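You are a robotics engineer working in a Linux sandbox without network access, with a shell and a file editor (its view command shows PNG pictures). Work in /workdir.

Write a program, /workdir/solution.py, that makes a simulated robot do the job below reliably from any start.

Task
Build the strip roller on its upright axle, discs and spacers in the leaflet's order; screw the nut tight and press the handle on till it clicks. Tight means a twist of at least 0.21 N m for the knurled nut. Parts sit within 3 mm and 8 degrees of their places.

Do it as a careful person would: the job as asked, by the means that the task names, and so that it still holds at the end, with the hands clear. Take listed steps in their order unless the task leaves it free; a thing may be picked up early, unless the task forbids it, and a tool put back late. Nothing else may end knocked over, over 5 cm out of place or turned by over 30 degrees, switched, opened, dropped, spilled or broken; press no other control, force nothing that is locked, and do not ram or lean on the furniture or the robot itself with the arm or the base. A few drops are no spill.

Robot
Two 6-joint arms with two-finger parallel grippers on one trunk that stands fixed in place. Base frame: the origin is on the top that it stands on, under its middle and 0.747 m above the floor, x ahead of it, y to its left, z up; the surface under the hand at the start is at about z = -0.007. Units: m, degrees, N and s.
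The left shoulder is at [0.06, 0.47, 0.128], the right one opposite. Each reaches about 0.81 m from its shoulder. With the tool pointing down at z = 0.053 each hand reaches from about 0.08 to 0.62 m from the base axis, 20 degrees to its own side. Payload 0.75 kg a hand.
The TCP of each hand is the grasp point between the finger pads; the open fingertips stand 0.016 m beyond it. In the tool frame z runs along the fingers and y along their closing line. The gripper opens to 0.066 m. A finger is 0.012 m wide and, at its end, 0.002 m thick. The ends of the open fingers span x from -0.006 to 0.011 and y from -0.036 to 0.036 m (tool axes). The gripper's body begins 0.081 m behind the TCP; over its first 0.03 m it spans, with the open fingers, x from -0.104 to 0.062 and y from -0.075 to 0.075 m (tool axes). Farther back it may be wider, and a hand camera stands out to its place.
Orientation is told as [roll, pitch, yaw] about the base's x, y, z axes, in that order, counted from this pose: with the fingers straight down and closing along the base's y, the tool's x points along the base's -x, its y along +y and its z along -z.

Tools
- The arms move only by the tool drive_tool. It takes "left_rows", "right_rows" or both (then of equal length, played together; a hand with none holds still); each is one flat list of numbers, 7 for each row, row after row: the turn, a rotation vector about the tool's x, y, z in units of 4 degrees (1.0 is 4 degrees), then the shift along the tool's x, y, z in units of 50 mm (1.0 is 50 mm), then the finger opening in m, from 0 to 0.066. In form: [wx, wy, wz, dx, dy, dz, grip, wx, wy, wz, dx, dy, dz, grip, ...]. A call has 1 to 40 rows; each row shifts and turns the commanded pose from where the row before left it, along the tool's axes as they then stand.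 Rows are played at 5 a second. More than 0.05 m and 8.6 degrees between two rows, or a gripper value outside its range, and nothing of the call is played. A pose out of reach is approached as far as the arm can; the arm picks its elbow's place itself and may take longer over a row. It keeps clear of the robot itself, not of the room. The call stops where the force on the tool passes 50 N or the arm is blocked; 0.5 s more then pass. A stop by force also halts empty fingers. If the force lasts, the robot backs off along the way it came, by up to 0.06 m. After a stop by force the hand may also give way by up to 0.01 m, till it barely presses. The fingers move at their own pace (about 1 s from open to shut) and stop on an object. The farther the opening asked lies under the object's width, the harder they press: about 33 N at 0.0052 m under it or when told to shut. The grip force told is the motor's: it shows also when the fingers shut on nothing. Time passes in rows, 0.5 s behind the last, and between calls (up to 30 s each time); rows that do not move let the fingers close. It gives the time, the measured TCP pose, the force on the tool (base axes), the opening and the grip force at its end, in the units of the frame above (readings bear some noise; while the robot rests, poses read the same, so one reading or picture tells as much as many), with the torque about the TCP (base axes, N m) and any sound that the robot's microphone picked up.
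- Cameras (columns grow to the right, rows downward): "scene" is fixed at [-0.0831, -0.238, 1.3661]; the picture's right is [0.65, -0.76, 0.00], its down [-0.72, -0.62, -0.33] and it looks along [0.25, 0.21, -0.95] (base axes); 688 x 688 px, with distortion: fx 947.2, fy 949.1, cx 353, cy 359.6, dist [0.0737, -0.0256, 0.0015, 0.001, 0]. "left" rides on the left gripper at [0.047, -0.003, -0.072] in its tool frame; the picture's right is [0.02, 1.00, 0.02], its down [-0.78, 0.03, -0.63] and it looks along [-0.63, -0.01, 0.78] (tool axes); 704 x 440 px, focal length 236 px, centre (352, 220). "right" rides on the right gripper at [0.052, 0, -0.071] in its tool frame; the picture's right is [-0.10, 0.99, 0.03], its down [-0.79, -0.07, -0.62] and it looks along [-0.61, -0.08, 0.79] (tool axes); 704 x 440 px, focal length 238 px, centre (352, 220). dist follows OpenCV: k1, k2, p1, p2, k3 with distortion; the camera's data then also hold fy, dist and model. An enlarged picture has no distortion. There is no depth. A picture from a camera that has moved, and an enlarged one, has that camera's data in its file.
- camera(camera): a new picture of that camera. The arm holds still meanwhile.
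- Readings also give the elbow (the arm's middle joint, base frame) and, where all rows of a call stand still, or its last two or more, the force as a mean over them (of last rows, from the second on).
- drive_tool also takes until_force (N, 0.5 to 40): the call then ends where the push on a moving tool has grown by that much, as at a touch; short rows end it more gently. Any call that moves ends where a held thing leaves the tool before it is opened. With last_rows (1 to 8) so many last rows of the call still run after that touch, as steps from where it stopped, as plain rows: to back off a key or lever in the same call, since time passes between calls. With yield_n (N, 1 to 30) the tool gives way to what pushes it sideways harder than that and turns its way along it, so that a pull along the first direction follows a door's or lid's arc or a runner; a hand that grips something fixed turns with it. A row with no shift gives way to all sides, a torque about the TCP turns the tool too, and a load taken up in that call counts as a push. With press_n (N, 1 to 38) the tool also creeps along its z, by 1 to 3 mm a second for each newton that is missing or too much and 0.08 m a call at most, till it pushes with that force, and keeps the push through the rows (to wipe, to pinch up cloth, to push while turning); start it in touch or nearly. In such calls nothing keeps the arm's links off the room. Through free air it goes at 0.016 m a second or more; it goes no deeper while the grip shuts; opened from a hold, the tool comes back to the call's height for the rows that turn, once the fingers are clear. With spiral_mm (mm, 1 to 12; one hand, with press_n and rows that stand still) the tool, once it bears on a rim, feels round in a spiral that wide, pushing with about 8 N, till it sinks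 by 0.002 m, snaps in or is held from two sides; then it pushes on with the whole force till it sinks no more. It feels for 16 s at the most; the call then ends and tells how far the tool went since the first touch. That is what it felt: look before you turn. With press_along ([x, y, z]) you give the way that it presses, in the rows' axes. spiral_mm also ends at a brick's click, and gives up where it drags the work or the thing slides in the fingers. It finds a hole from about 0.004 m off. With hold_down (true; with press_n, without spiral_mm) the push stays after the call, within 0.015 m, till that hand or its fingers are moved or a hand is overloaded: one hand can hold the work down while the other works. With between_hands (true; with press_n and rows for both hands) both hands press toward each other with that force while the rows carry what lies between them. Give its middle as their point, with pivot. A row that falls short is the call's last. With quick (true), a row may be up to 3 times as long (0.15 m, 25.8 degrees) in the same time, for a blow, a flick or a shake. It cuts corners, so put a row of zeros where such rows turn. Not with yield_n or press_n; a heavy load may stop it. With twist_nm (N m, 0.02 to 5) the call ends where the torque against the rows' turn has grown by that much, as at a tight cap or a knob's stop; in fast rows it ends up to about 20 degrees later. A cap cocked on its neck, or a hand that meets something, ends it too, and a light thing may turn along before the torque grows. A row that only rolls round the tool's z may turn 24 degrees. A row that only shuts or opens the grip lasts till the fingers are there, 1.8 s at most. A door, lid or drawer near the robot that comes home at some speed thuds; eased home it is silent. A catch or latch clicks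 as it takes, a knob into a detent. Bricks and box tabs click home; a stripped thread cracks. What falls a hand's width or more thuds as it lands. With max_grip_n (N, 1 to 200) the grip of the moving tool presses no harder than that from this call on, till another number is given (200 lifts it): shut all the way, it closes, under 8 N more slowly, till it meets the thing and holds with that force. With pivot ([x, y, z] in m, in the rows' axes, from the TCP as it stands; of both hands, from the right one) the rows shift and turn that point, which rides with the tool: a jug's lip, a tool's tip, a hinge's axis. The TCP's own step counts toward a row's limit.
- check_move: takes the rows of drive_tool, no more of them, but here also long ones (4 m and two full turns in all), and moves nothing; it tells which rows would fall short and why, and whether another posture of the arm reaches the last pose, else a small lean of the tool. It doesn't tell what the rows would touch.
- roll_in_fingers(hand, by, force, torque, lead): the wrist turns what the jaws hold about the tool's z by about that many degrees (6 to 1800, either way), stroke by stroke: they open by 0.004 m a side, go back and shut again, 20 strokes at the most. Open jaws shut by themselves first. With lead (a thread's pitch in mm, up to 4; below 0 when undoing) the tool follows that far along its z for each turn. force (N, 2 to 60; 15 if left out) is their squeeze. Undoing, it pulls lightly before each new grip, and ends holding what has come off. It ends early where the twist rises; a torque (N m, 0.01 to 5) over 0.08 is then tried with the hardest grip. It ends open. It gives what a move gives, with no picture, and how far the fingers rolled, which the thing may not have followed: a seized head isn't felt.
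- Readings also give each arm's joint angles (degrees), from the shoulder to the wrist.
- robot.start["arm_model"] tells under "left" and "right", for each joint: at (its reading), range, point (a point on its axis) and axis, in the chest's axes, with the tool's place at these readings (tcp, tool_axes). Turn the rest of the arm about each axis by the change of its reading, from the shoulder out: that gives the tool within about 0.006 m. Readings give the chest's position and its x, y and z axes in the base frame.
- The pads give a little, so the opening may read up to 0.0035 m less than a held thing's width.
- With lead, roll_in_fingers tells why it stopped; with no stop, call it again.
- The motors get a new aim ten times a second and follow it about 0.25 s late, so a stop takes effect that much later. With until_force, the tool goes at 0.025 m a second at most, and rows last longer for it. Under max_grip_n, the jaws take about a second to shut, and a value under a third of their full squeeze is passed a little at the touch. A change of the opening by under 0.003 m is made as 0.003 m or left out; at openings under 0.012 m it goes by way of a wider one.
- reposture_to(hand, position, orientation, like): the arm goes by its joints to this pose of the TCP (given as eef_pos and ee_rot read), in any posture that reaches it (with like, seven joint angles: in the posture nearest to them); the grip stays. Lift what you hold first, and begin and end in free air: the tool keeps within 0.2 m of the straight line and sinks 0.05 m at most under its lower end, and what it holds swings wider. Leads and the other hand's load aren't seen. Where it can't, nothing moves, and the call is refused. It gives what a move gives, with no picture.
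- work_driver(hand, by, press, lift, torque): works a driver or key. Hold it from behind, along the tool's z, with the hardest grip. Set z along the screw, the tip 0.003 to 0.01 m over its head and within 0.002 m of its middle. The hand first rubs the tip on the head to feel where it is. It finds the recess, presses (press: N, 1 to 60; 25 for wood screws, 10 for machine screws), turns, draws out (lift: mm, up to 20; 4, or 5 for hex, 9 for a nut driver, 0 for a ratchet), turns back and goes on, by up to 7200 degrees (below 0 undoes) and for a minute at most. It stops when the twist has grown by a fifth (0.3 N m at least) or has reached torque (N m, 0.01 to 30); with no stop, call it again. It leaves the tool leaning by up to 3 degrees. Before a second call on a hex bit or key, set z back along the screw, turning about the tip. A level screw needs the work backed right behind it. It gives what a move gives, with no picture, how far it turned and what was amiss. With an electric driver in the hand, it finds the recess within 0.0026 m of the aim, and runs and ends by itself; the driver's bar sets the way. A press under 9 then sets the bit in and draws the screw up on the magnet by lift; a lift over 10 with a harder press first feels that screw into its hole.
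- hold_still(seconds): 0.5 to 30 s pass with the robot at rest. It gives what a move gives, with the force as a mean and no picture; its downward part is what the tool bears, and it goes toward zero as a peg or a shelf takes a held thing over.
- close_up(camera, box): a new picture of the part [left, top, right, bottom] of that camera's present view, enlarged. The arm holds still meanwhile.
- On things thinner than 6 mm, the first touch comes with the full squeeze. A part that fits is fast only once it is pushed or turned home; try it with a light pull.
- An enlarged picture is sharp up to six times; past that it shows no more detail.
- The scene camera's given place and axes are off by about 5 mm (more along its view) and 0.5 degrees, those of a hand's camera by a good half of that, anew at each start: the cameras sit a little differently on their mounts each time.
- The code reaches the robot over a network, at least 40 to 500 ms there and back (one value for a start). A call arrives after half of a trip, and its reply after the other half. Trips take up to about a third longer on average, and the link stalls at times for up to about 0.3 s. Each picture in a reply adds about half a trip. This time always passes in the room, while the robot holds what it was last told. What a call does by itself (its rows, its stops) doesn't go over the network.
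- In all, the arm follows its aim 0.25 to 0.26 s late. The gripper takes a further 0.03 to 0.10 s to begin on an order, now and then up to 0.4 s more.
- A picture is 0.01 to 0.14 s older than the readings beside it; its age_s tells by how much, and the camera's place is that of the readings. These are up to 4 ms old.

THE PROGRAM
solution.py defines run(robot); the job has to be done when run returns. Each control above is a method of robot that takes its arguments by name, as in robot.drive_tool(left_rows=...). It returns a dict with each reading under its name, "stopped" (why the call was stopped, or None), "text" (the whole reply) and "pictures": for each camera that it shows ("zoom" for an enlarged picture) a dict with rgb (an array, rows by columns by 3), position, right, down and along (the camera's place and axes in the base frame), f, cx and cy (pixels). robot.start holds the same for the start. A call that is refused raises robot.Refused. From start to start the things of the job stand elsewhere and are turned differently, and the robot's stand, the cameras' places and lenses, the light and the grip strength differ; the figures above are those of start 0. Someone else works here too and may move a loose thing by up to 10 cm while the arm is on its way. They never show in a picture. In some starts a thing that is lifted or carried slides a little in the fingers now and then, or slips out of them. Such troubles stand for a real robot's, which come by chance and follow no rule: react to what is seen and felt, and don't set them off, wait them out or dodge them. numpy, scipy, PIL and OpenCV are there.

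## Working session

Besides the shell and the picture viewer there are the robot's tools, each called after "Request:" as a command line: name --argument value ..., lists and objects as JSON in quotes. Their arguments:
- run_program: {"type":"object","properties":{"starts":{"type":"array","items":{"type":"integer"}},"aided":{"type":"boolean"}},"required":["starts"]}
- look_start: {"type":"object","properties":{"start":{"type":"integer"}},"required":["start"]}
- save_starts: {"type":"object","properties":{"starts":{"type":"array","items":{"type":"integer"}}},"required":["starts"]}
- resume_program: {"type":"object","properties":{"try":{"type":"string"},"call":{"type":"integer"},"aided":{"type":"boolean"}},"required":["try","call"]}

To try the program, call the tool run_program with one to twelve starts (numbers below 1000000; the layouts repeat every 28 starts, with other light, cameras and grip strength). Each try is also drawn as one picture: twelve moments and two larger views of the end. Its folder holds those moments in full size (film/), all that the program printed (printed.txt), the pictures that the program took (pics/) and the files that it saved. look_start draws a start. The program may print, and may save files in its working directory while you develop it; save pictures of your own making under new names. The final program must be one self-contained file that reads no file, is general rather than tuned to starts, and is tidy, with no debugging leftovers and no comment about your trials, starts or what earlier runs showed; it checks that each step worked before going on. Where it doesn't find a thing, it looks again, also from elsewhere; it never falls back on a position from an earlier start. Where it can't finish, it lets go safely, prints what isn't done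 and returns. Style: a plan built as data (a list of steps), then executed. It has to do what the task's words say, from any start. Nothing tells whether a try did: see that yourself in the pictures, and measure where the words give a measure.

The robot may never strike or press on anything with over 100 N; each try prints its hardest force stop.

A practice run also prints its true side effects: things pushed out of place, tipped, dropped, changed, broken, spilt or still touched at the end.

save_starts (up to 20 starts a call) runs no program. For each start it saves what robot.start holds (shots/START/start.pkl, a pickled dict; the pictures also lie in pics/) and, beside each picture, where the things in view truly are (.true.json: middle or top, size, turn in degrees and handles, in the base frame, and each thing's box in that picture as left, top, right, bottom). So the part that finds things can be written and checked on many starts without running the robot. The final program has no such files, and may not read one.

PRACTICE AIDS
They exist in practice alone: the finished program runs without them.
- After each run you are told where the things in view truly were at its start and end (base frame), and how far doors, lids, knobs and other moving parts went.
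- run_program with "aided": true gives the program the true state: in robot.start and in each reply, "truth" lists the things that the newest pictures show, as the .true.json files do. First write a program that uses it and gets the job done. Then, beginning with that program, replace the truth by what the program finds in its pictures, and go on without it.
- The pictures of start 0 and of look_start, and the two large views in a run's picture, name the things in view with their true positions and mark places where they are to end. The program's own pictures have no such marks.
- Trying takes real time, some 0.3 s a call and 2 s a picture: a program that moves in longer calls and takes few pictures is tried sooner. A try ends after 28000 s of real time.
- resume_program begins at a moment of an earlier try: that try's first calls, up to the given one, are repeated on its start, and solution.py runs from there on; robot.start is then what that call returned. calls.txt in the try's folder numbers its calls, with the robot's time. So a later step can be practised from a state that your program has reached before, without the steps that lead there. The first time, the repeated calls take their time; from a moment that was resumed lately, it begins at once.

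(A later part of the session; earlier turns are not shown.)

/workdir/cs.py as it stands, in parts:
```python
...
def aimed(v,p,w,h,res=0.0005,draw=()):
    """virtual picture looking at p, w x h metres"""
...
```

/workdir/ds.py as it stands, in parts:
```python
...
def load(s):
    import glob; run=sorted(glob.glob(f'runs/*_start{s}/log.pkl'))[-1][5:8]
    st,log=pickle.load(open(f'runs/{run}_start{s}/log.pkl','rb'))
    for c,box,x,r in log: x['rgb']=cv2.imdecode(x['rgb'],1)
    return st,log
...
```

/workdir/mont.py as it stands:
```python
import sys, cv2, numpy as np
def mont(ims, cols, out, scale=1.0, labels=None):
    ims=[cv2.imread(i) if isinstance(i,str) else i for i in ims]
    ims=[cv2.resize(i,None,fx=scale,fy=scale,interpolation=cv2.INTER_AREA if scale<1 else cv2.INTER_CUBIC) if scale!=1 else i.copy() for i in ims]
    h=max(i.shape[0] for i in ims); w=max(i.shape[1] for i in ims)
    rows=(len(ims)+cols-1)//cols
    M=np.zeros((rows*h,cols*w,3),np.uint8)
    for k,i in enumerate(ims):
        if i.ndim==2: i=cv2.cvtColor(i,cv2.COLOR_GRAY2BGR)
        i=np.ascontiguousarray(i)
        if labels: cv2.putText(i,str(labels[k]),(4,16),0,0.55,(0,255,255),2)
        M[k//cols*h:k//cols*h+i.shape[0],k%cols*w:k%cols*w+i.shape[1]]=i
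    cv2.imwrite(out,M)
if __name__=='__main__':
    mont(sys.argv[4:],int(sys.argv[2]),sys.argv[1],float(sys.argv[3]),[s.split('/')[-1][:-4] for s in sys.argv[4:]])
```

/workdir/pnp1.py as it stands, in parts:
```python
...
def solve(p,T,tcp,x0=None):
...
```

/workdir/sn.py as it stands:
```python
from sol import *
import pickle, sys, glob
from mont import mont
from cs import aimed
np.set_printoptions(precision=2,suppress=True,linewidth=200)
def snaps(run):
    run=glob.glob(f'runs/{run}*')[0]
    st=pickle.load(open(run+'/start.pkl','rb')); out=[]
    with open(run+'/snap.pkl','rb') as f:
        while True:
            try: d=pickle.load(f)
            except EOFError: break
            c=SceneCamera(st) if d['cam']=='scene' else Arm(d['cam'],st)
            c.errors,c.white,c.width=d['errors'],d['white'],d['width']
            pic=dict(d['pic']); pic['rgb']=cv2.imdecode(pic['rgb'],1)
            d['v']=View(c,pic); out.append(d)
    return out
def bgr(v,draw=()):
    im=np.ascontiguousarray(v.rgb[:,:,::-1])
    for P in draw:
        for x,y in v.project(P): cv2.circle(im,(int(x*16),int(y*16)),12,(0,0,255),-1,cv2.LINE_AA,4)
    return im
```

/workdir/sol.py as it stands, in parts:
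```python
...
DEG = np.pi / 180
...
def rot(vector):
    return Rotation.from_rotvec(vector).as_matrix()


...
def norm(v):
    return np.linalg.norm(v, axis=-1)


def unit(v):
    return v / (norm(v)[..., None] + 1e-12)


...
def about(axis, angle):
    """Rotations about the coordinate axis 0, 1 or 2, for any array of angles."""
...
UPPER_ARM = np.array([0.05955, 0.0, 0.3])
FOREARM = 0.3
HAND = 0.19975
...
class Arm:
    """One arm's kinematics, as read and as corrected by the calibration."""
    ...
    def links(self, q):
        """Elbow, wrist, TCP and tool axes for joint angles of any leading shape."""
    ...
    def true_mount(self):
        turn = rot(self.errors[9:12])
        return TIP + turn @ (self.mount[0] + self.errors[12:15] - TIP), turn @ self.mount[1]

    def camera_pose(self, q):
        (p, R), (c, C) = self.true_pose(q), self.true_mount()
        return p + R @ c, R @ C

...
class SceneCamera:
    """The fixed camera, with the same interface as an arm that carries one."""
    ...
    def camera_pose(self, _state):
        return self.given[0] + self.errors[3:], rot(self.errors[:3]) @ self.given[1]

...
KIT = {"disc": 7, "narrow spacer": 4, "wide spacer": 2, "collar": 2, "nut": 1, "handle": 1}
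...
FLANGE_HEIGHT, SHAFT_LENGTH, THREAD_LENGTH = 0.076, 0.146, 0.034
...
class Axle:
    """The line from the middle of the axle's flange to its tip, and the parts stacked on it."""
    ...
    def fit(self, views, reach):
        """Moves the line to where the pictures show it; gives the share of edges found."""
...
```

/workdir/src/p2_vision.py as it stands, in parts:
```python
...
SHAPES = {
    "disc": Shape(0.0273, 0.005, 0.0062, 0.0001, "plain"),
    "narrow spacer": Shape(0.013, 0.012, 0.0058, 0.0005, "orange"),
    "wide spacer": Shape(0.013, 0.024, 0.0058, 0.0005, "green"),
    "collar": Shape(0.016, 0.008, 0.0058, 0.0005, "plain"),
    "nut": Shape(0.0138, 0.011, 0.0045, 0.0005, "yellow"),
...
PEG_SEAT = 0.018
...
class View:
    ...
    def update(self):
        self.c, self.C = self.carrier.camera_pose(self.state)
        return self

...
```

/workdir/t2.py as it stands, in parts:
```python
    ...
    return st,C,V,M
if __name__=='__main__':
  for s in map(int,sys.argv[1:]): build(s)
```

View /workdir/v/a.png

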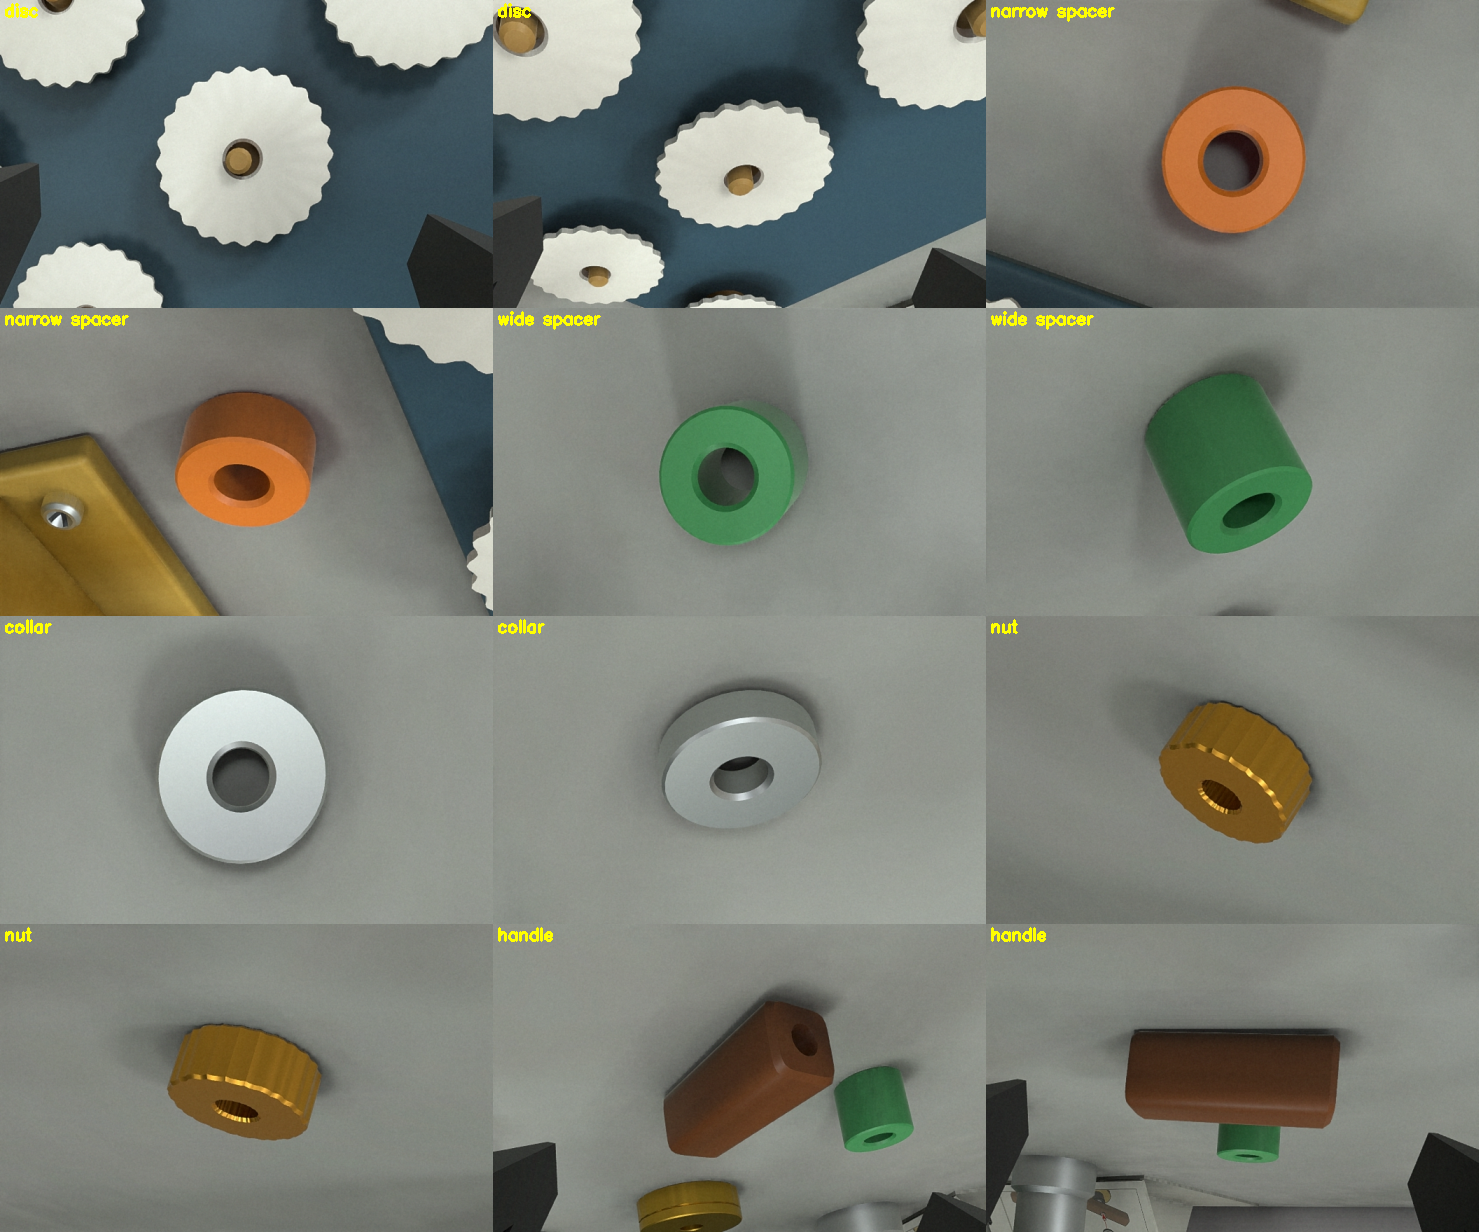

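View /workdir/v/b.png

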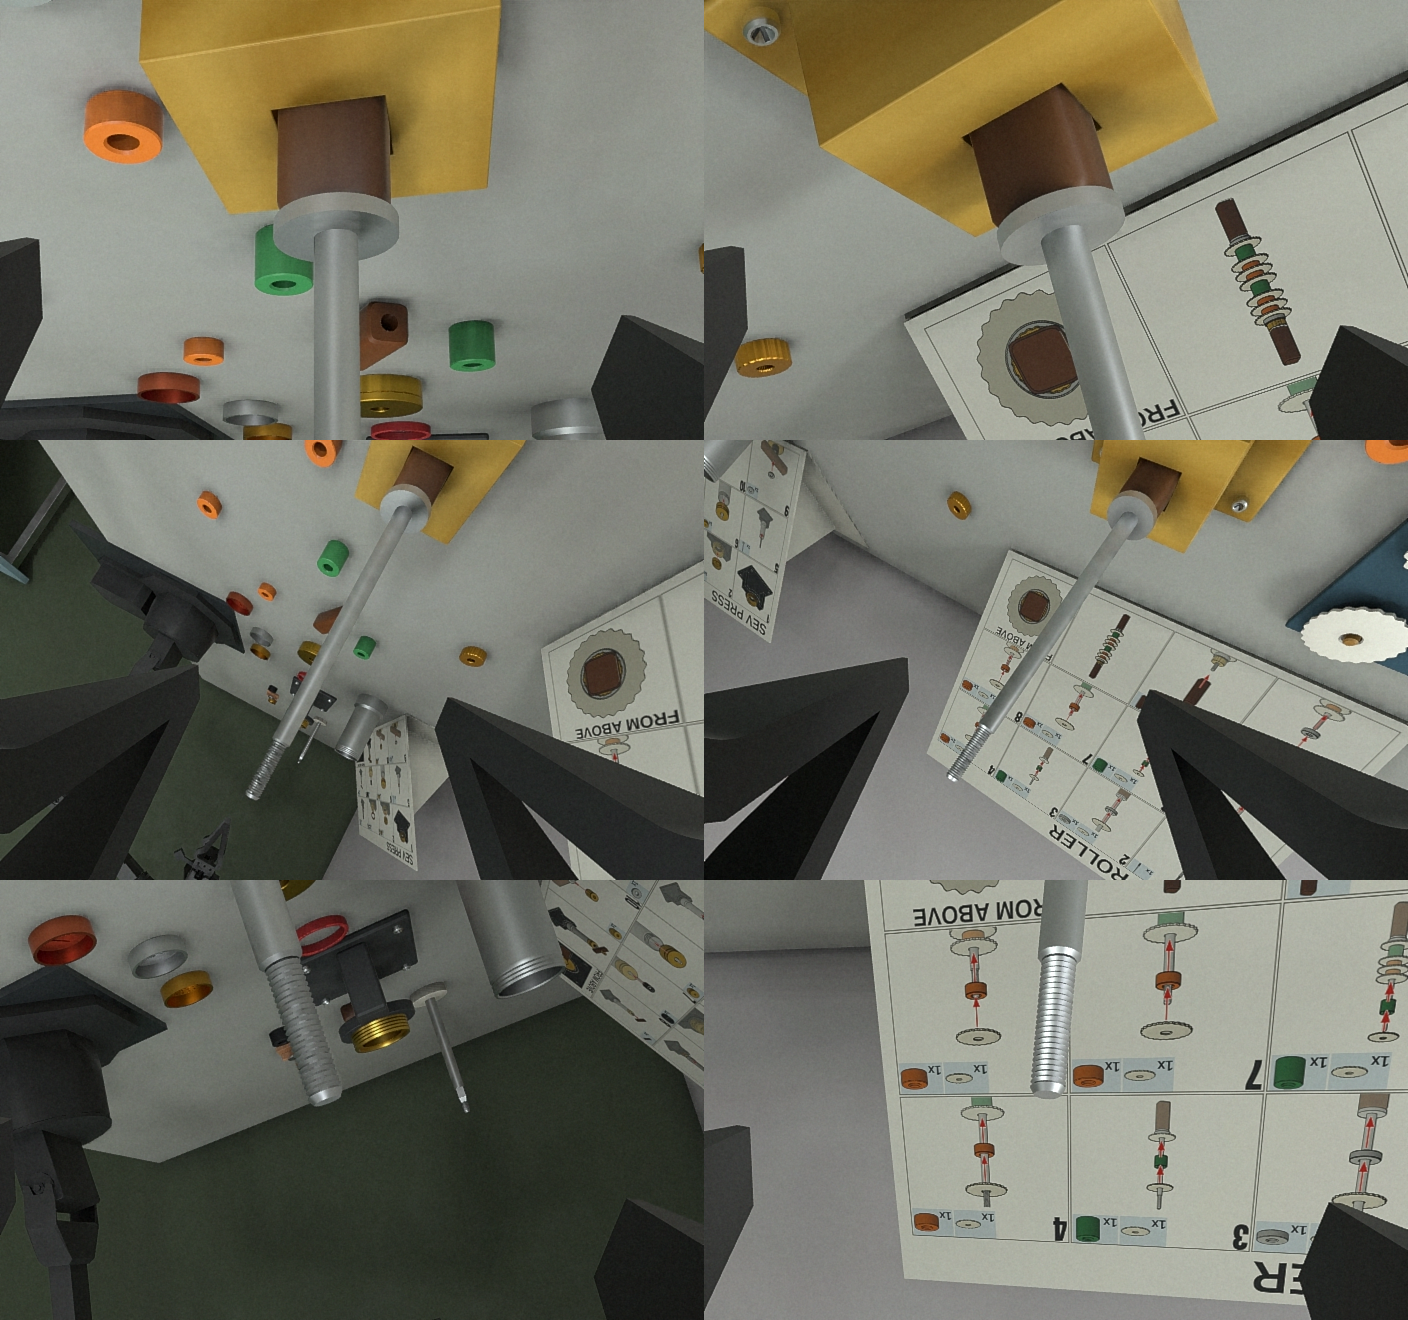

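```bash
cd /workdir && cat > t12.py <<'EOF'
from sn import *
ims=[]
for s in (33,35,52):
    S=snaps(f'011_start{s}'); m=pickle.load(open(f'runs/011_start{s}/map.pkl','rb'))
    for d in S: d['v'].carrier.errors=m['C'][d['cam']][0]; d['v'].update()
    A=[d for d in S if d['tag']=='axle']
    ax=Axle(np.r_[A[0]['stand'][:2],m['table']],A[0]['yaw'],m['scale'])
    print(s,m['scale'],m['table']*1e3,ax.foot*1e3,ax.tip*1e3)
    for cams in (['left'],['right'],['left','right']):
        V=[d['v'] for d in A if d['cam'] in cams]
        if not V: continue
        for r in (0.005,0.002): sup=ax.fit(V,r)
        print(cams,len(V),sup,ax.foot*1e3,ax.tip*1e3,(ax.foot[2]-m['table'])/m['scale']*1e3,(ax.tip[2]-ax.foot[2])/m['scale']*1e3)
    for k in (0,1): ims.append(aimed(A[k]['v'],ax.foot-0.02*Z,0.1,0.1,0.00025,[np.array([ax.foot,ax.tip])]))
    for k in (4,5): ims.append(aimed(A[k]['v'],ax.tip-0.02*Z,0.05,0.05,0.000125,[np.array([ax.foot,ax.tip,ax.tip-THREAD_LENGTH*m['scale']*Z])]))
mont(ims,4,'v/a.png',1)
EOF
python3 t12.py
```

```text
33 0.989039569233249 -5.2338379665023105 [356.   -10.    69.93] [356.   -10.   247.96]
['left'] 6 0.6337564 [355.72 -11.69  72.07] [355.37 -11.95 248.46] 78.16005840365439 178.34498063339
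['right'] 6 0.6710462 [356.32 -11.82  71.21] [358.1  -11.65 245.72] 77.2881989198237 176.44214630258043
['left', 'right'] 12 0.48620486 [356.32 -11.82  71.21] [358.1  -11.65 245.72] 77.2881989198237 176.44214630258043
35 0.9285687361674407 -2.502203940890983 [374.    30.    68.07] [374.    30.   235.21]
['left'] 6 0.6736181 [373.52  31.6   71.2 ] [371.61  31.4  236.85] 79.36701076553857 178.39622460229742
['right'] 6 0.7028246 [374.23  31.88  70.76] [373.64  31.78 235.06] 78.90151564897097 176.9401448694172
['left', 'right'] 12 0.52816606 [373.78  31.54  71.04] [373.63  31.69 235.22] 79.2044777796677 176.80635695096885
52 1.040862500789439 -3.960687162047779 [362.    64.    75.14] [362.   64.  262.5]
['left'] 6 0.632361 [363.21  62.33  78.33] [362.78  62.66 263.47] 79.05786039263806 177.8697668978665
['right'] 6 0.6080319 [362.42  63.43  78.41] [361.49  63.92 263.26] 79.1342303148513 177.59433357134333
['left', 'right'] 12 0.41697165 [362.42  63.43  78.41] [361.49  63.92 263.26] 79.1342303148513 177.59433357134333
```

View /workdir/v/a.png

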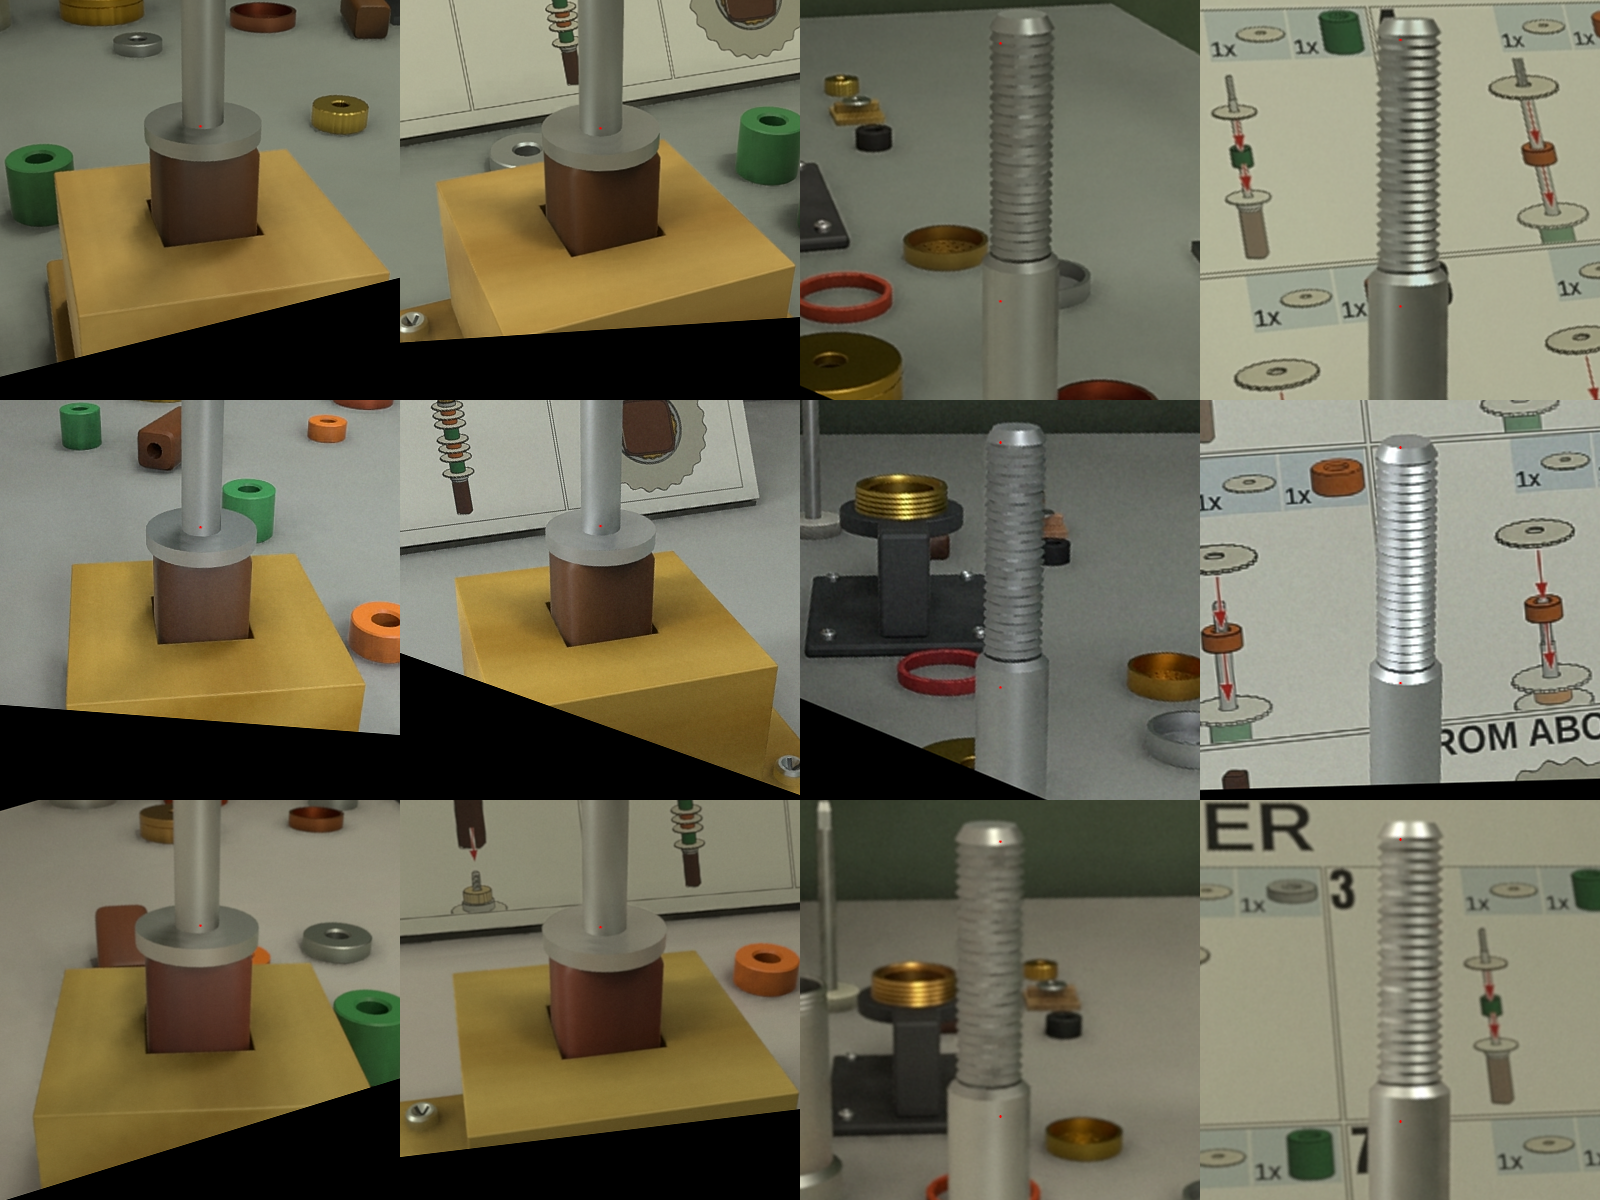

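```bash
cd /workdir
cat > t13.py <<'EOF'
from sn import *
from scipy.optimize import least_squares
def run(s,terms):
    m=pickle.load(open(f'runs/011_start{s}/map.pkl','rb')); st=pickle.load(open(f'runs/011_start{s}/start.pkl','rb'))
    C={'scene':SceneCamera(st),'left':Arm('left',st),'right':Arm('right',st)}
    parts=m['parts']; lifts=np.array([SHAPES[k].height/2+PEG_SEAT*g for k,p,g in parts]); radii=np.array([[SHAPES[k].radius] for k,p,g in parts])
    kinds=np.array([list(KIT).index(k) for k,p,g in parts])
    G={n:(np.array([i for _,i,c,r in m['S'] if c==n]),np.array([r for _,i,c,r in m['S'] if c==n])) for n in C}
    P={}
    for n in C: P[n]=m['C'][n]
    P['ts']=(np.array([m['table'],m['scale']]),np.array([-0.005,1]),np.array([.01,.05]))
    xy=np.array([p[:2] for k,p,g in parts]).ravel(); P['xy']=(xy,xy,np.full(len(xy),0.05))
    EX=dict(flex=[1*DEG]*6,gain=[0.01]*6,tilt=[0.5*DEG]*2,foc=[0.01],link=[0.002]*3,back=[0.3*DEG]*6,ecc=[0.5*DEG]*12,dist=[0.01],pp=[0.01]*2)
    for n in('left','right'):
        for t in terms:
            if t in EX: P[n+t]=(np.zeros(len(EX[t])),np.zeros(len(EX[t])),np.array(EX[t]))
    for t,sp in dict(kr=[0.02]*6,kh=[0.001]*6,sf=[0.01]).items():
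        if t in terms: P[t]=(np.zeros(len(sp)),np.zeros(len(sp)),np.array(sp))
    x0,pr,sp=(np.concatenate([v[k] for v in P.values()]) for k in range(3)); cuts=np.cumsum([len(v[0]) for v in P.values()])[:-1]
    lev={}
    for n in('left','right'):
        q=G[n][1][:,None,:6]; a=C[n]
        def U(q):
            e,w,p,R=a.links(q); return 0.4*e[...,2]+0.5*w[...,2]+0.6*(p-0.11*R[...,2]-0.01*R[...,0])[...,2]
        lev[n]=(U(q)-U(q+1e-5*np.eye(6)))/1e-5/np.array([1,.4,.3,.05,.05,.005])
    def res(x,split=False):
        D=dict(zip(P,np.split(pr+x*sp,cuts))); table,scale=D['ts']
        places=np.c_[D['xy'].reshape(-1,2),table+scale*lifts+D.get('kh',np.zeros(6))[kinds]]; out=[]
        for n,a in C.items():
            w,rows=G[n]; a.errors=D[n]; q=rows[:,:6]
            if n!='scene':
                ecc=D.get(n+'ecc',np.zeros(12))
                q=q+D.get(n+'flex',0)*lev[n]+D.get(n+'gain',0)*(q-q.mean(0))+D.get(n+'back',0)*np.tanh(lev[n]*10)+ecc[:6]*np.sin(q)+ecc[6:]*np.cos(q)
            c,R=a.camera_pose(q)
            if n+'link' in D:
                e,wr,p,RR=a.links(q); l=D[n+'link']; c=c+l[0]*unit(e-a.shoulder)+l[1]*unit(wr-e)+l[2]*RR[...,2]
            if n+'tilt' in D:
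                T=rot(np.r_[D[n+'tilt'],0]); c=(c-a.shoulder)@T.T+a.shoulder; R=T@R
            v=((places[w]-c)[:,None]@R)[:,0]; seen=rows[:,6:9]*scale*radii[w]*(1+D.get('kr',np.zeros(6))[kinds[w]][:,None])
            f=1+D.get(n+'foc',[0])[0]+(D.get('sf',[0])[0] if n=='scene' else 0)+D.get(n+'dist',[0])[0]*(norm(seen[:,:2])/seen[:,2])**2
            seen=np.c_[seen[:,:2]+D.get(n+'pp',np.zeros(2))*seen[:,2:],seen[:,2]*f]
            out.append(np.c_[(unit(v)-unit(seen))/rows[:,9:10],np.log(norm(v)/norm(seen))/rows[:,10]])
        return (out,D) if split else np.vstack(out)
    x=(x0-pr)/sp
    for _ in range(15):
        miss=res(x); J=np.array([(res(x+1e-4*d)-miss).ravel() for d in np.eye(len(x))]).T*1e4
        w=np.repeat(1/(1+(norm(miss)/2)**2),4); H=J.T*w@J+np.eye(len(x)); step=np.linalg.solve(H,-J.T@(w*miss.ravel())-x); x=x+step
        if abs(step).max()<0.01: break
    out,D=res(x,True); sd=dict(zip(P,np.split(np.sqrt(np.diag(np.linalg.inv(H)))*sp,cuts)))
    print(s,terms,'cost',[int(4*np.log1p((norm(o)/2)**2).sum()) for o in out],[len(o) for o in out],'prior %.0f'%(x@x),'scale %.4f'%D['ts'][1])
    return D,sd
if __name__=='__main__':
  for s in (33,35,52):
    for terms in ([],['flex'],['gain'],['tilt'],['foc'],['link'],['back'],['ecc'],['dist'],['pp'],['kr'],['kh'],['sf']): run(s,terms)
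EOF
export OMP_NUM_THREADS=1 OPENBLAS_NUM_THREADS=1; time python3 t13.py
```

```text
33 [] cost [32, 212, 858] [24, 195, 251] prior 20 scale 0.9890
33 ['flex'] cost [31, 210, 778] [24, 195, 251] prior 21 scale 0.9852
33 ['gain'] cost [28, 210, 782] [24, 195, 251] prior 21 scale 0.9866
33 ['tilt'] cost [19, 144, 506] [24, 195, 251] prior 22 scale 0.9819
33 ['foc'] cost [31, 208, 857] [24, 195, 251] prior 21 scale 0.9881
33 ['link'] cost [33, 207, 773] [24, 195, 251] prior 55 scale 0.9846
33 ['back'] cost [32, 209, 804] [24, 195, 251] prior 21 scale 0.9880
33 ['ecc'] cost [26, 188, 712] [24, 195, 251] prior 26 scale 0.9830
33 ['dist'] cost [32, 209, 858] [24, 195, 251] prior 21 scale 0.9883
33 ['pp'] cost [30, 218, 809] [24, 195, 251] prior 22 scale 0.9879
33 ['kr'] cost [31, 202, 830] [24, 195, 251] prior 36 scale 1.0183
33 ['kh'] cost [41, 213, 734] [24, 195, 251] prior 24 scale 0.9808
33 ['sf'] cost [31, 212, 858] [24, 195, 251] prior 20 scale 0.9890
35 [] cost [5, 266, 165] [13, 201, 228] prior 8 scale 0.9286
35 ['flex'] cost [5, 257, 163] [13, 201, 228] prior 9 scale 0.9281
35 ['gain'] cost [5, 256, 161] [13, 201, 228] prior 9 scale 0.9273
35 ['tilt'] cost [3, 123, 150] [13, 201, 228] prior 11 scale 0.9279
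35 ['foc'] cost [5, 265, 164] [13, 201, 228] prior 8 scale 0.9286
35 ['link'] cost [5, 260, 164] [13, 201, 228] prior 8 scale 0.9295
35 ['back'] cost [5, 266, 158] [13, 201, 228] prior 8 scale 0.9284
35 ['ecc'] cost [5, 232, 160] [13, 201, 228] prior 9 scale 0.9278
35 ['dist'] cost [5, 265, 165] [13, 201, 228] prior 8 scale 0.9285
35 ['pp'] cost [5, 261, 165] [13, 201, 228] prior 8 scale 0.9288
35 ['kr'] cost [5, 262, 163] [13, 201, 228] prior 10 scale 0.9342
35 ['kh'] cost [4, 241, 156] [13, 201, 228] prior 9 scale 0.9274
35 ['sf'] cost [5, 267, 165] [13, 201, 228] prior 8 scale 0.9286
52 [] cost [4, 217, 353] [16, 218, 171] prior 12 scale 1.0409
52 ['flex'] cost [4, 202, 310] [16, 218, 171] prior 11 scale 1.0399
52 ['gain'] cost [4, 203, 317] [16, 218, 171] prior 12 scale 1.0401
52 ['tilt'] cost [3, 205, 284] [16, 218, 171] prior 14 scale 1.0392
52 ['foc'] cost [4, 216, 351] [16, 218, 171] prior 12 scale 1.0409
52 ['link'] cost [4, 213, 342] [16, 218, 171] prior 12 scale 1.0402
52 ['back'] cost [4, 213, 334] [16, 218, 171] prior 12 scale 1.0406
52 ['ecc'] cost [5, 194, 292] [16, 218, 171] prior 14 scale 1.0400
52 ['dist'] cost [4, 217, 349] [16, 218, 171] prior 12 scale 1.0407
52 ['pp'] cost [4, 215, 347] [16, 218, 171] prior 12 scale 1.0407
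52 ['kr'] cost [6, 211, 343] [16, 218, 171] prior 17 scale 1.0595
52 ['kh'] cost [6, 211, 323] [16, 218, 171] prior 14 scale 1.0385
52 ['sf'] cost [4, 217, 353] [16, 218, 171] prior 12 scale 1.0409
real	0m9.683s
user	0m9.556s
sys	0m0.104s
```

```bash
cd /workdir && cat > t14.py <<'EOF'
from t13 import *
for s in (33,35,52):
    for terms in ([],['flex'],['gain'],['link'],['back'],['ecc'],['pp'],['kr'],['kh'],['kh','flex'],['kh','flex','back','gain','link','ecc']):
        D,sd=run(s,['tilt']+terms)
        if len(terms)<3:
          for t in (terms or ['tilt']):
            for k in D:
                if k.endswith(t) and t in('tilt','flex','kh','back'):
                    u=1e3 if t in('kh',) else 1/DEG
                    print('     ',k,D[k]*u,'+-',sd[k]*u)
EOF
export OMP_NUM_THREADS=1 OPENBLAS_NUM_THREADS=1; time python3 t14.py
```

```text
33 ['tilt'] cost [19, 144, 506] [24, 195, 251] prior 22 scale 0.9819
      lefttilt [-0.35 -0.02] +- [0.05 0.03]
      righttilt [-0.6  -0.57] +- [0.04 0.04]
33 ['tilt', 'flex'] cost [20, 135, 433] [24, 195, 251] prior 23 scale 0.9822
      leftflex [ 0.    0.03  0.1   0.12  0.08 -0.  ] +- [1.   0.03 0.12 0.05 0.04 0.07]
      rightflex [ 0.   -0.19  0.25 -0.19 -0.12  0.32] +- [1.   0.03 0.08 0.04 0.03 0.06]
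33 ['tilt', 'gain'] cost [19, 140, 444] [24, 195, 251] prior 22 scale 0.9819
33 ['tilt', 'link'] cost [18, 142, 456] [24, 195, 251] prior 38 scale 0.9782
33 ['tilt', 'back'] cost [19, 144, 462] [24, 195, 251] prior 22 scale 0.9823
      leftback [ 0.    0.03 -0.06  0.01  0.01 -0.  ] +- [0.3  0.29 0.29 0.02 0.01 0.03]
      rightback [ 0.   -0.    0.04 -0.08  0.    0.14] +- [0.3  0.29 0.29 0.02 0.01 0.02]
33 ['tilt', 'ecc'] cost [19, 126, 381] [24, 195, 251] prior 23 scale 0.9818
33 ['tilt', 'pp'] cost [19, 137, 489] [24, 195, 251] prior 22 scale 0.9821
33 ['tilt', 'kr'] cost [16, 142, 504] [24, 195, 251] prior 23 scale 0.9769
33 ['tilt', 'kh'] cost [17, 138, 502] [24, 195, 251] prior 22 scale 0.9828
      kh [-0.24  0.2   0.21 -0.1  -0.07  0.  ] +- [0.47 0.45 0.46 0.46 0.47 1.  ]
33 ['tilt', 'kh', 'flex'] cost [17, 128, 427] [24, 195, 251] prior 23 scale 0.9828
      kh [-0.26  0.22  0.24 -0.18 -0.03  0.  ] +- [0.47 0.45 0.46 0.46 0.47 1.  ]
      leftflex [0.   0.03 0.17 0.12 0.09 0.  ] +- [1.   0.03 0.12 0.05 0.04 0.07]
      rightflex [ 0.   -0.19  0.28 -0.18 -0.12  0.32] +- [1.   0.03 0.08 0.04 0.03 0.06]
33 ['tilt', 'kh', 'flex', 'back', 'gain', 'link', 'ecc'] cost [17, 109, 308] [24, 195, 251] prior 36 scale 0.9799
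35 ['tilt'] cost [3, 123, 150] [13, 201, 228] prior 11 scale 0.9279
      lefttilt [0.1  0.71] +- [0.04 0.04]
      righttilt [0.02 0.08] +- [0.04 0.04]
35 ['tilt', 'flex'] cost [3, 115, 147] [13, 201, 228] prior 11 scale 0.9274
      leftflex [ 0.   -0.07  0.17  0.   -0.01  0.  ] +- [1.   0.03 0.15 0.04 0.03 0.08]
      rightflex [ 0.    0.03  0.08  0.04  0.01 -0.  ] +- [1.   0.02 0.1  0.04 0.03 0.06]
35 ['tilt', 'gain'] cost [3, 113, 145] [13, 201, 228] prior 11 scale 0.9267
35 ['tilt', 'link'] cost [3, 121, 149] [13, 201, 228] prior 11 scale 0.9288
35 ['tilt', 'back'] cost [3, 123, 142] [13, 201, 228] prior 11 scale 0.9276
      leftback [ 0.   -0.07 -0.    0.01  0.01  0.01] +- [0.3  0.29 0.29 0.02 0.01 0.02]
      rightback [ 0.    0.   -0.01  0.04  0.01 -0.02] +- [0.3  0.29 0.29 0.01 0.01 0.02]
35 ['tilt', 'ecc'] cost [2, 110, 139] [13, 201, 228] prior 11 scale 0.9270
35 ['tilt', 'pp'] cost [3, 120, 150] [13, 201, 228] prior 11 scale 0.9279
35 ['tilt', 'kr'] cost [2, 122, 147] [13, 201, 228] prior 12 scale 0.9251
35 ['tilt', 'kh'] cost [3, 110, 135] [13, 201, 228] prior 11 scale 0.9282
      kh [-0.22  0.34  0.13 -0.39  0.15  0.  ] +- [0.46 0.45 0.46 0.47 0.48 1.  ]
35 ['tilt', 'kh', 'flex'] cost [3, 102, 132] [13, 201, 228] prior 11 scale 0.9277
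      kh [-0.25  0.34  0.12 -0.38  0.19  0.  ] +- [0.46 0.45 0.46 0.47 0.48 1.  ]
      leftflex [ 0.   -0.06  0.25  0.01 -0.01  0.02] +- [1.   0.03 0.15 0.04 0.03 0.08]
      rightflex [ 0.    0.03  0.08  0.05  0.01 -0.01] +- [1.   0.02 0.1  0.04 0.03 0.06]
35 ['tilt', 'kh', 'flex', 'back', 'gain', 'link', 'ecc'] cost [3, 93, 115] [13, 201, 228] prior 12 scale 0.9285
52 ['tilt'] cost [3, 205, 284] [16, 218, 171] prior 14 scale 1.0392
      lefttilt [-0.1   0.17] +- [0.04 0.05]
      righttilt [-0.07  0.42] +- [0.05 0.04]
52 ['tilt', 'flex'] cost [4, 187, 255] [16, 218, 171] prior 13 scale 1.0388
      leftflex [ 0.    0.12 -0.1   0.04 -0.03 -0.11] +- [1.   0.03 0.12 0.05 0.04 0.09]
      rightflex [ 0.   -0.07  0.08  0.02 -0.14  0.18] +- [1.   0.03 0.11 0.04 0.03 0.07]
52 ['tilt', 'gain'] cost [4, 186, 259] [16, 218, 171] prior 13 scale 1.0395
52 ['tilt', 'link'] cost [3, 203, 277] [16, 218, 171] prior 13 scale 1.0389
52 ['tilt', 'back'] cost [3, 201, 268] [16, 218, 171] prior 14 scale 1.0388
      leftback [ 0.   -0.   -0.    0.05  0.01 -0.07] +- [0.3  0.29 0.29 0.02 0.01 0.03]
      rightback [ 0.   -0.06  0.05  0.04 -0.02  0.05] +- [0.3  0.29 0.29 0.02 0.01 0.02]
52 ['tilt', 'ecc'] cost [4, 174, 243] [16, 218, 171] prior 15 scale 1.0396
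52 ['tilt', 'pp'] cost [3, 203, 284] [16, 218, 171] prior 14 scale 1.0392
52 ['tilt', 'kr'] cost [4, 205, 284] [16, 218, 171] prior 14 scale 1.0397
52 ['tilt', 'kh'] cost [3, 198, 280] [16, 218, 171] prior 14 scale 1.0391
      kh [-0.15  0.23  0.17 -0.19 -0.06  0.  ] +- [0.47 0.46 0.46 0.46 0.47 1.  ]
52 ['tilt', 'kh', 'flex'] cost [3, 182, 252] [16, 218, 171] prior 13 scale 1.0386
      kh [-0.15  0.2   0.17 -0.13 -0.07  0.  ] +- [0.47 0.46 0.46 0.46 0.47 1.  ]
      leftflex [ 0.    0.1  -0.1   0.04 -0.03 -0.1 ] +- [1.   0.04 0.12 0.05 0.04 0.09]
      rightflex [ 0.   -0.08  0.11  0.02 -0.14  0.17] +- [1.   0.03 0.11 0.04 0.03 0.07]
52 ['tilt', 'kh', 'flex', 'back', 'gain', 'link', 'ecc'] cost [3, 154, 223] [16, 218, 171] prior 18 scale 1.0374
real	0m10.717s
user	0m10.583s
sys	0m0.132s
```

```bash
cd /workdir && python3 - <<'EOF'
s=open('t13.py').read()
s=s.replace("EX=dict(","EX=dict(rtilt=[0.5*DEG]*3,split=[1*DEG]*6,dh=[0.5*DEG]*8,off=[0.003]*3,mnt=[2*DEG]*3,mpos=[0.004]*3,coup=[0.02]*4,")
s=s.replace("            if n+'link' in D:","""            if n+'dh' in D:
                h=D[n+'dh']; u=(q+a.errors[:6]).T; W=about(2,u[0])@about(0,h[0])@about(1,u[1]); F=W@rot([h[1],0,h[2]])@about(1,u[2]); T=F@about(0,h[3])@about(2,u[3])@about(0,h[4])@about(1,u[4])@about(0,h[5])@about(2,u[5])
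                c0,C0=a.true_mount(); c=a.shoulder+a.errors[6:9]+W@UPPER_ARM+FOREARM*F[...,2]+HAND*T[...,2]+T@c0; R=T@C0
            if n+'split' in D: R=a.camera_pose(q+D[n+'split'])[1]
            if n+'rtilt' in D: R=rot(D[n+'rtilt'])@R
            if n+'mnt' in D: R=R@rot(D[n+'mnt'])
            if n+'mpos' in D: c=c+R@D[n+'mpos']
            if n+'off' in D:
                o=D[n+'off']; W=about(2,q[:,0]); c=c+W@[o[0],o[1],0]+(W@about(1,q[:,1]+q[:,2]))[...,0]*o[2]
            if n+'link' in D:""")
open('t13.py','w').write(s)
EOF
cat > t14.py <<'EOF'
from t13 import *
for s in (33,35,52):
    for terms in ([],['rtilt'],['split'],['dh'],['off'],['mnt'],['mpos'],['mnt','mpos'],['dh','off','link','mnt','mpos']):
        D,sd=run(s,['tilt']+terms)
        if not terms: print(*[np.r_[D[n][:6]/DEG,D[n][6:9]*1e3,D[n][9:12]/DEG,D[n][12:]*1e3] for n in('left','right')],sep='\n')
        if len(terms)<3:
          for t in (terms):
            for k in D:
                if k.endswith(t) and t in('mnt','mpos'):
                    u=1e3 if t in('mpos',) else 1/DEG
                    print('     ',k,D[k]*u,'+-',sd[k]*u)
EOF
export OMP_NUM_THREADS=1 OPENBLAS_NUM_THREADS=1; time python3 t14.py
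```

```text
33 ['tilt'] cost [19, 144, 506] [24, 195, 251] prior 22 scale 0.9819
[ 1.04  0.37 -0.78 -4.16 -0.4  -1.96 -1.23  1.93  0.23  0.19 -0.12 -0.01 -2.14 -1.77  2.85]
[ 2.21  0.05  0.55 -6.97  1.46 -2.61  8.23  1.8   1.67  0.32 -0.01 -0.01  0.13 -0.71 -2.9 ]
33 ['tilt', 'rtilt'] cost [18, 117, 278] [24, 195, 251] prior 21 scale 0.9812
33 ['tilt', 'split'] cost [18, 140, 382] [24, 195, 251] prior 21 scale 0.9806
33 ['tilt', 'dh'] cost [19, 126, 325] [24, 195, 251] prior 23 scale 0.9819
33 ['tilt', 'off'] cost [18, 129, 292] [24, 195, 251] prior 22 scale 0.9814
33 ['tilt', 'mnt'] cost [19, 144, 506] [24, 195, 251] prior 20 scale 0.9819
      leftmnt [-0.11 -0.18 -0.11] +- [0.32 0.86 1.4 ]
      rightmnt [-0.01 -0.08 -0.49] +- [0.3  0.87 1.39]
33 ['tilt', 'mpos'] cost [19, 144, 506] [24, 195, 251] prior 20 scale 0.9818
      leftmpos [-1.35  0.22  2.15] +- [2.4 2.4 2.4]
      rightmpos [-0.37  0.93 -1.64] +- [2.4 2.4 2.4]
33 ['tilt', 'mnt', 'mpos'] cost [19, 144, 506] [24, 195, 251] prior 18 scale 0.9819
      leftmnt [-0.09 -0.05 -0.3 ] +- [0.32 0.92 1.47]
      rightmnt [ 0.   -0.02 -0.56] +- [0.3  0.94 1.47]
      leftmpos [-1.28  0.07  2.16] +- [2.58 2.42 2.4 ]
      rightmpos [-0.3   0.89 -1.64] +- [2.58 2.42 2.4 ]
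33 ['tilt', 'dh', 'off', 'link', 'mnt', 'mpos'] cost [18, 120, 275] [24, 195, 251] prior 20 scale 0.9806
35 ['tilt'] cost [3, 123, 150] [13, 201, 228] prior 11 scale 0.9279
[ 0.18 -0.82 -0.01 -1.15 -1.14 -1.5   0.56 -0.54  1.81 -0.26  0.07 -0.01 -2.86  0.46  1.85]
[-0.34 -0.01 -0.15  0.52 -1.78  0.49 -4.95 -2.2   1.57  0.19  0.1   0.    0.77  0.81  1.03]
35 ['tilt', 'rtilt'] cost [3, 111, 143] [13, 201, 228] prior 11 scale 0.9277
35 ['tilt', 'split'] cost [3, 116, 143] [13, 201, 228] prior 11 scale 0.9277
35 ['tilt', 'dh'] cost [3, 118, 143] [13, 201, 228] prior 11 scale 0.9278
35 ['tilt', 'off'] cost [2, 111, 148] [13, 201, 228] prior 11 scale 0.9277
35 ['tilt', 'mnt'] cost [3, 123, 150] [13, 201, 228] prior 10 scale 0.9279
      leftmnt [0.01 0.29 0.02] +- [0.32 0.91 1.36]
      rightmnt [ 0.1  -0.01 -0.27] +- [0.3  0.96 1.24]
35 ['tilt', 'mpos'] cost [3, 123, 150] [13, 201, 228] prior 10 scale 0.9279
      leftmpos [0.21 0.88 2.01] +- [2.4 2.4 2.4]
      rightmpos [ 0.55 -0.78  0.19] +- [2.4 2.4 2.4]
35 ['tilt', 'mnt', 'mpos'] cost [3, 123, 150] [13, 201, 228] prior 9 scale 0.9279
      leftmnt [ 0.02  0.34 -0.05] +- [0.32 0.98 1.43]
      rightmnt [ 0.1  -0.12 -0.14] +- [0.31 1.06 1.35]
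      leftmpos [-0.17  0.91  2.05] +- [2.59 2.42 2.4 ]
      rightmpos [ 0.71 -0.65  0.2 ] +- [2.64 2.43 2.4 ]
35 ['tilt', 'dh', 'off', 'link', 'mnt', 'mpos'] cost [2, 109, 135] [13, 201, 228] prior 8 scale 0.9286
52 ['tilt'] cost [3, 205, 284] [16, 218, 171] prior 14 scale 1.0392
[ 0.34 -0.03 -0.09 -0.5   2.27  1.88 -0.32  1.72  1.84  0.06 -0.01  0.01  2.2  -1.36 -3.24]
[-0.57 -0.74  0.65  2.67  1.83  0.76  3.77 -1.55  3.33  0.05 -0.01  0.   -3.93  1.63  5.31]
52 ['tilt', 'rtilt'] cost [3, 184, 276] [16, 218, 171] prior 14 scale 1.0396
52 ['tilt', 'split'] cost [3, 196, 271] [16, 218, 171] prior 13 scale 1.0394
52 ['tilt', 'dh'] cost [3, 177, 239] [16, 218, 171] prior 14 scale 1.0403
52 ['tilt', 'off'] cost [3, 190, 277] [16, 218, 171] prior 14 scale 1.0398
52 ['tilt', 'mnt'] cost [3, 205, 284] [16, 218, 171] prior 14 scale 1.0392
      leftmnt [-0.   -0.43  0.44] +- [0.29 0.98 1.29]
      rightmnt [-0.02  0.1  -0.21] +- [0.29 0.89 1.38]
52 ['tilt', 'mpos'] cost [3, 205, 284] [16, 218, 171] prior 9 scale 1.0392
      leftmpos [-0.67  0.08 -2.57] +- [2.4 2.4 2.4]
      rightmpos [0.97 0.31 4.24] +- [2.4 2.4 2.4]
52 ['tilt', 'mnt', 'mpos'] cost [3, 205, 284] [16, 218, 171] prior 9 scale 1.0392
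      leftmnt [-0.   -0.34  0.34] +- [0.3  1.06 1.38]
      rightmnt [-0.01 -0.03 -0.03] +- [0.3  0.95 1.46]
      leftmpos [-0.36  0.11 -2.54] +- [2.58 2.43 2.4 ]
      rightmpos [1.   0.29 4.24] +- [2.59 2.42 2.4 ]
52 ['tilt', 'dh', 'off', 'link', 'mnt', 'mpos'] cost [3, 160, 231] [16, 218, 171] prior 10 scale 1.0407
real	0m8.962s
user	0m8.851s
sys	0m0.096s
```

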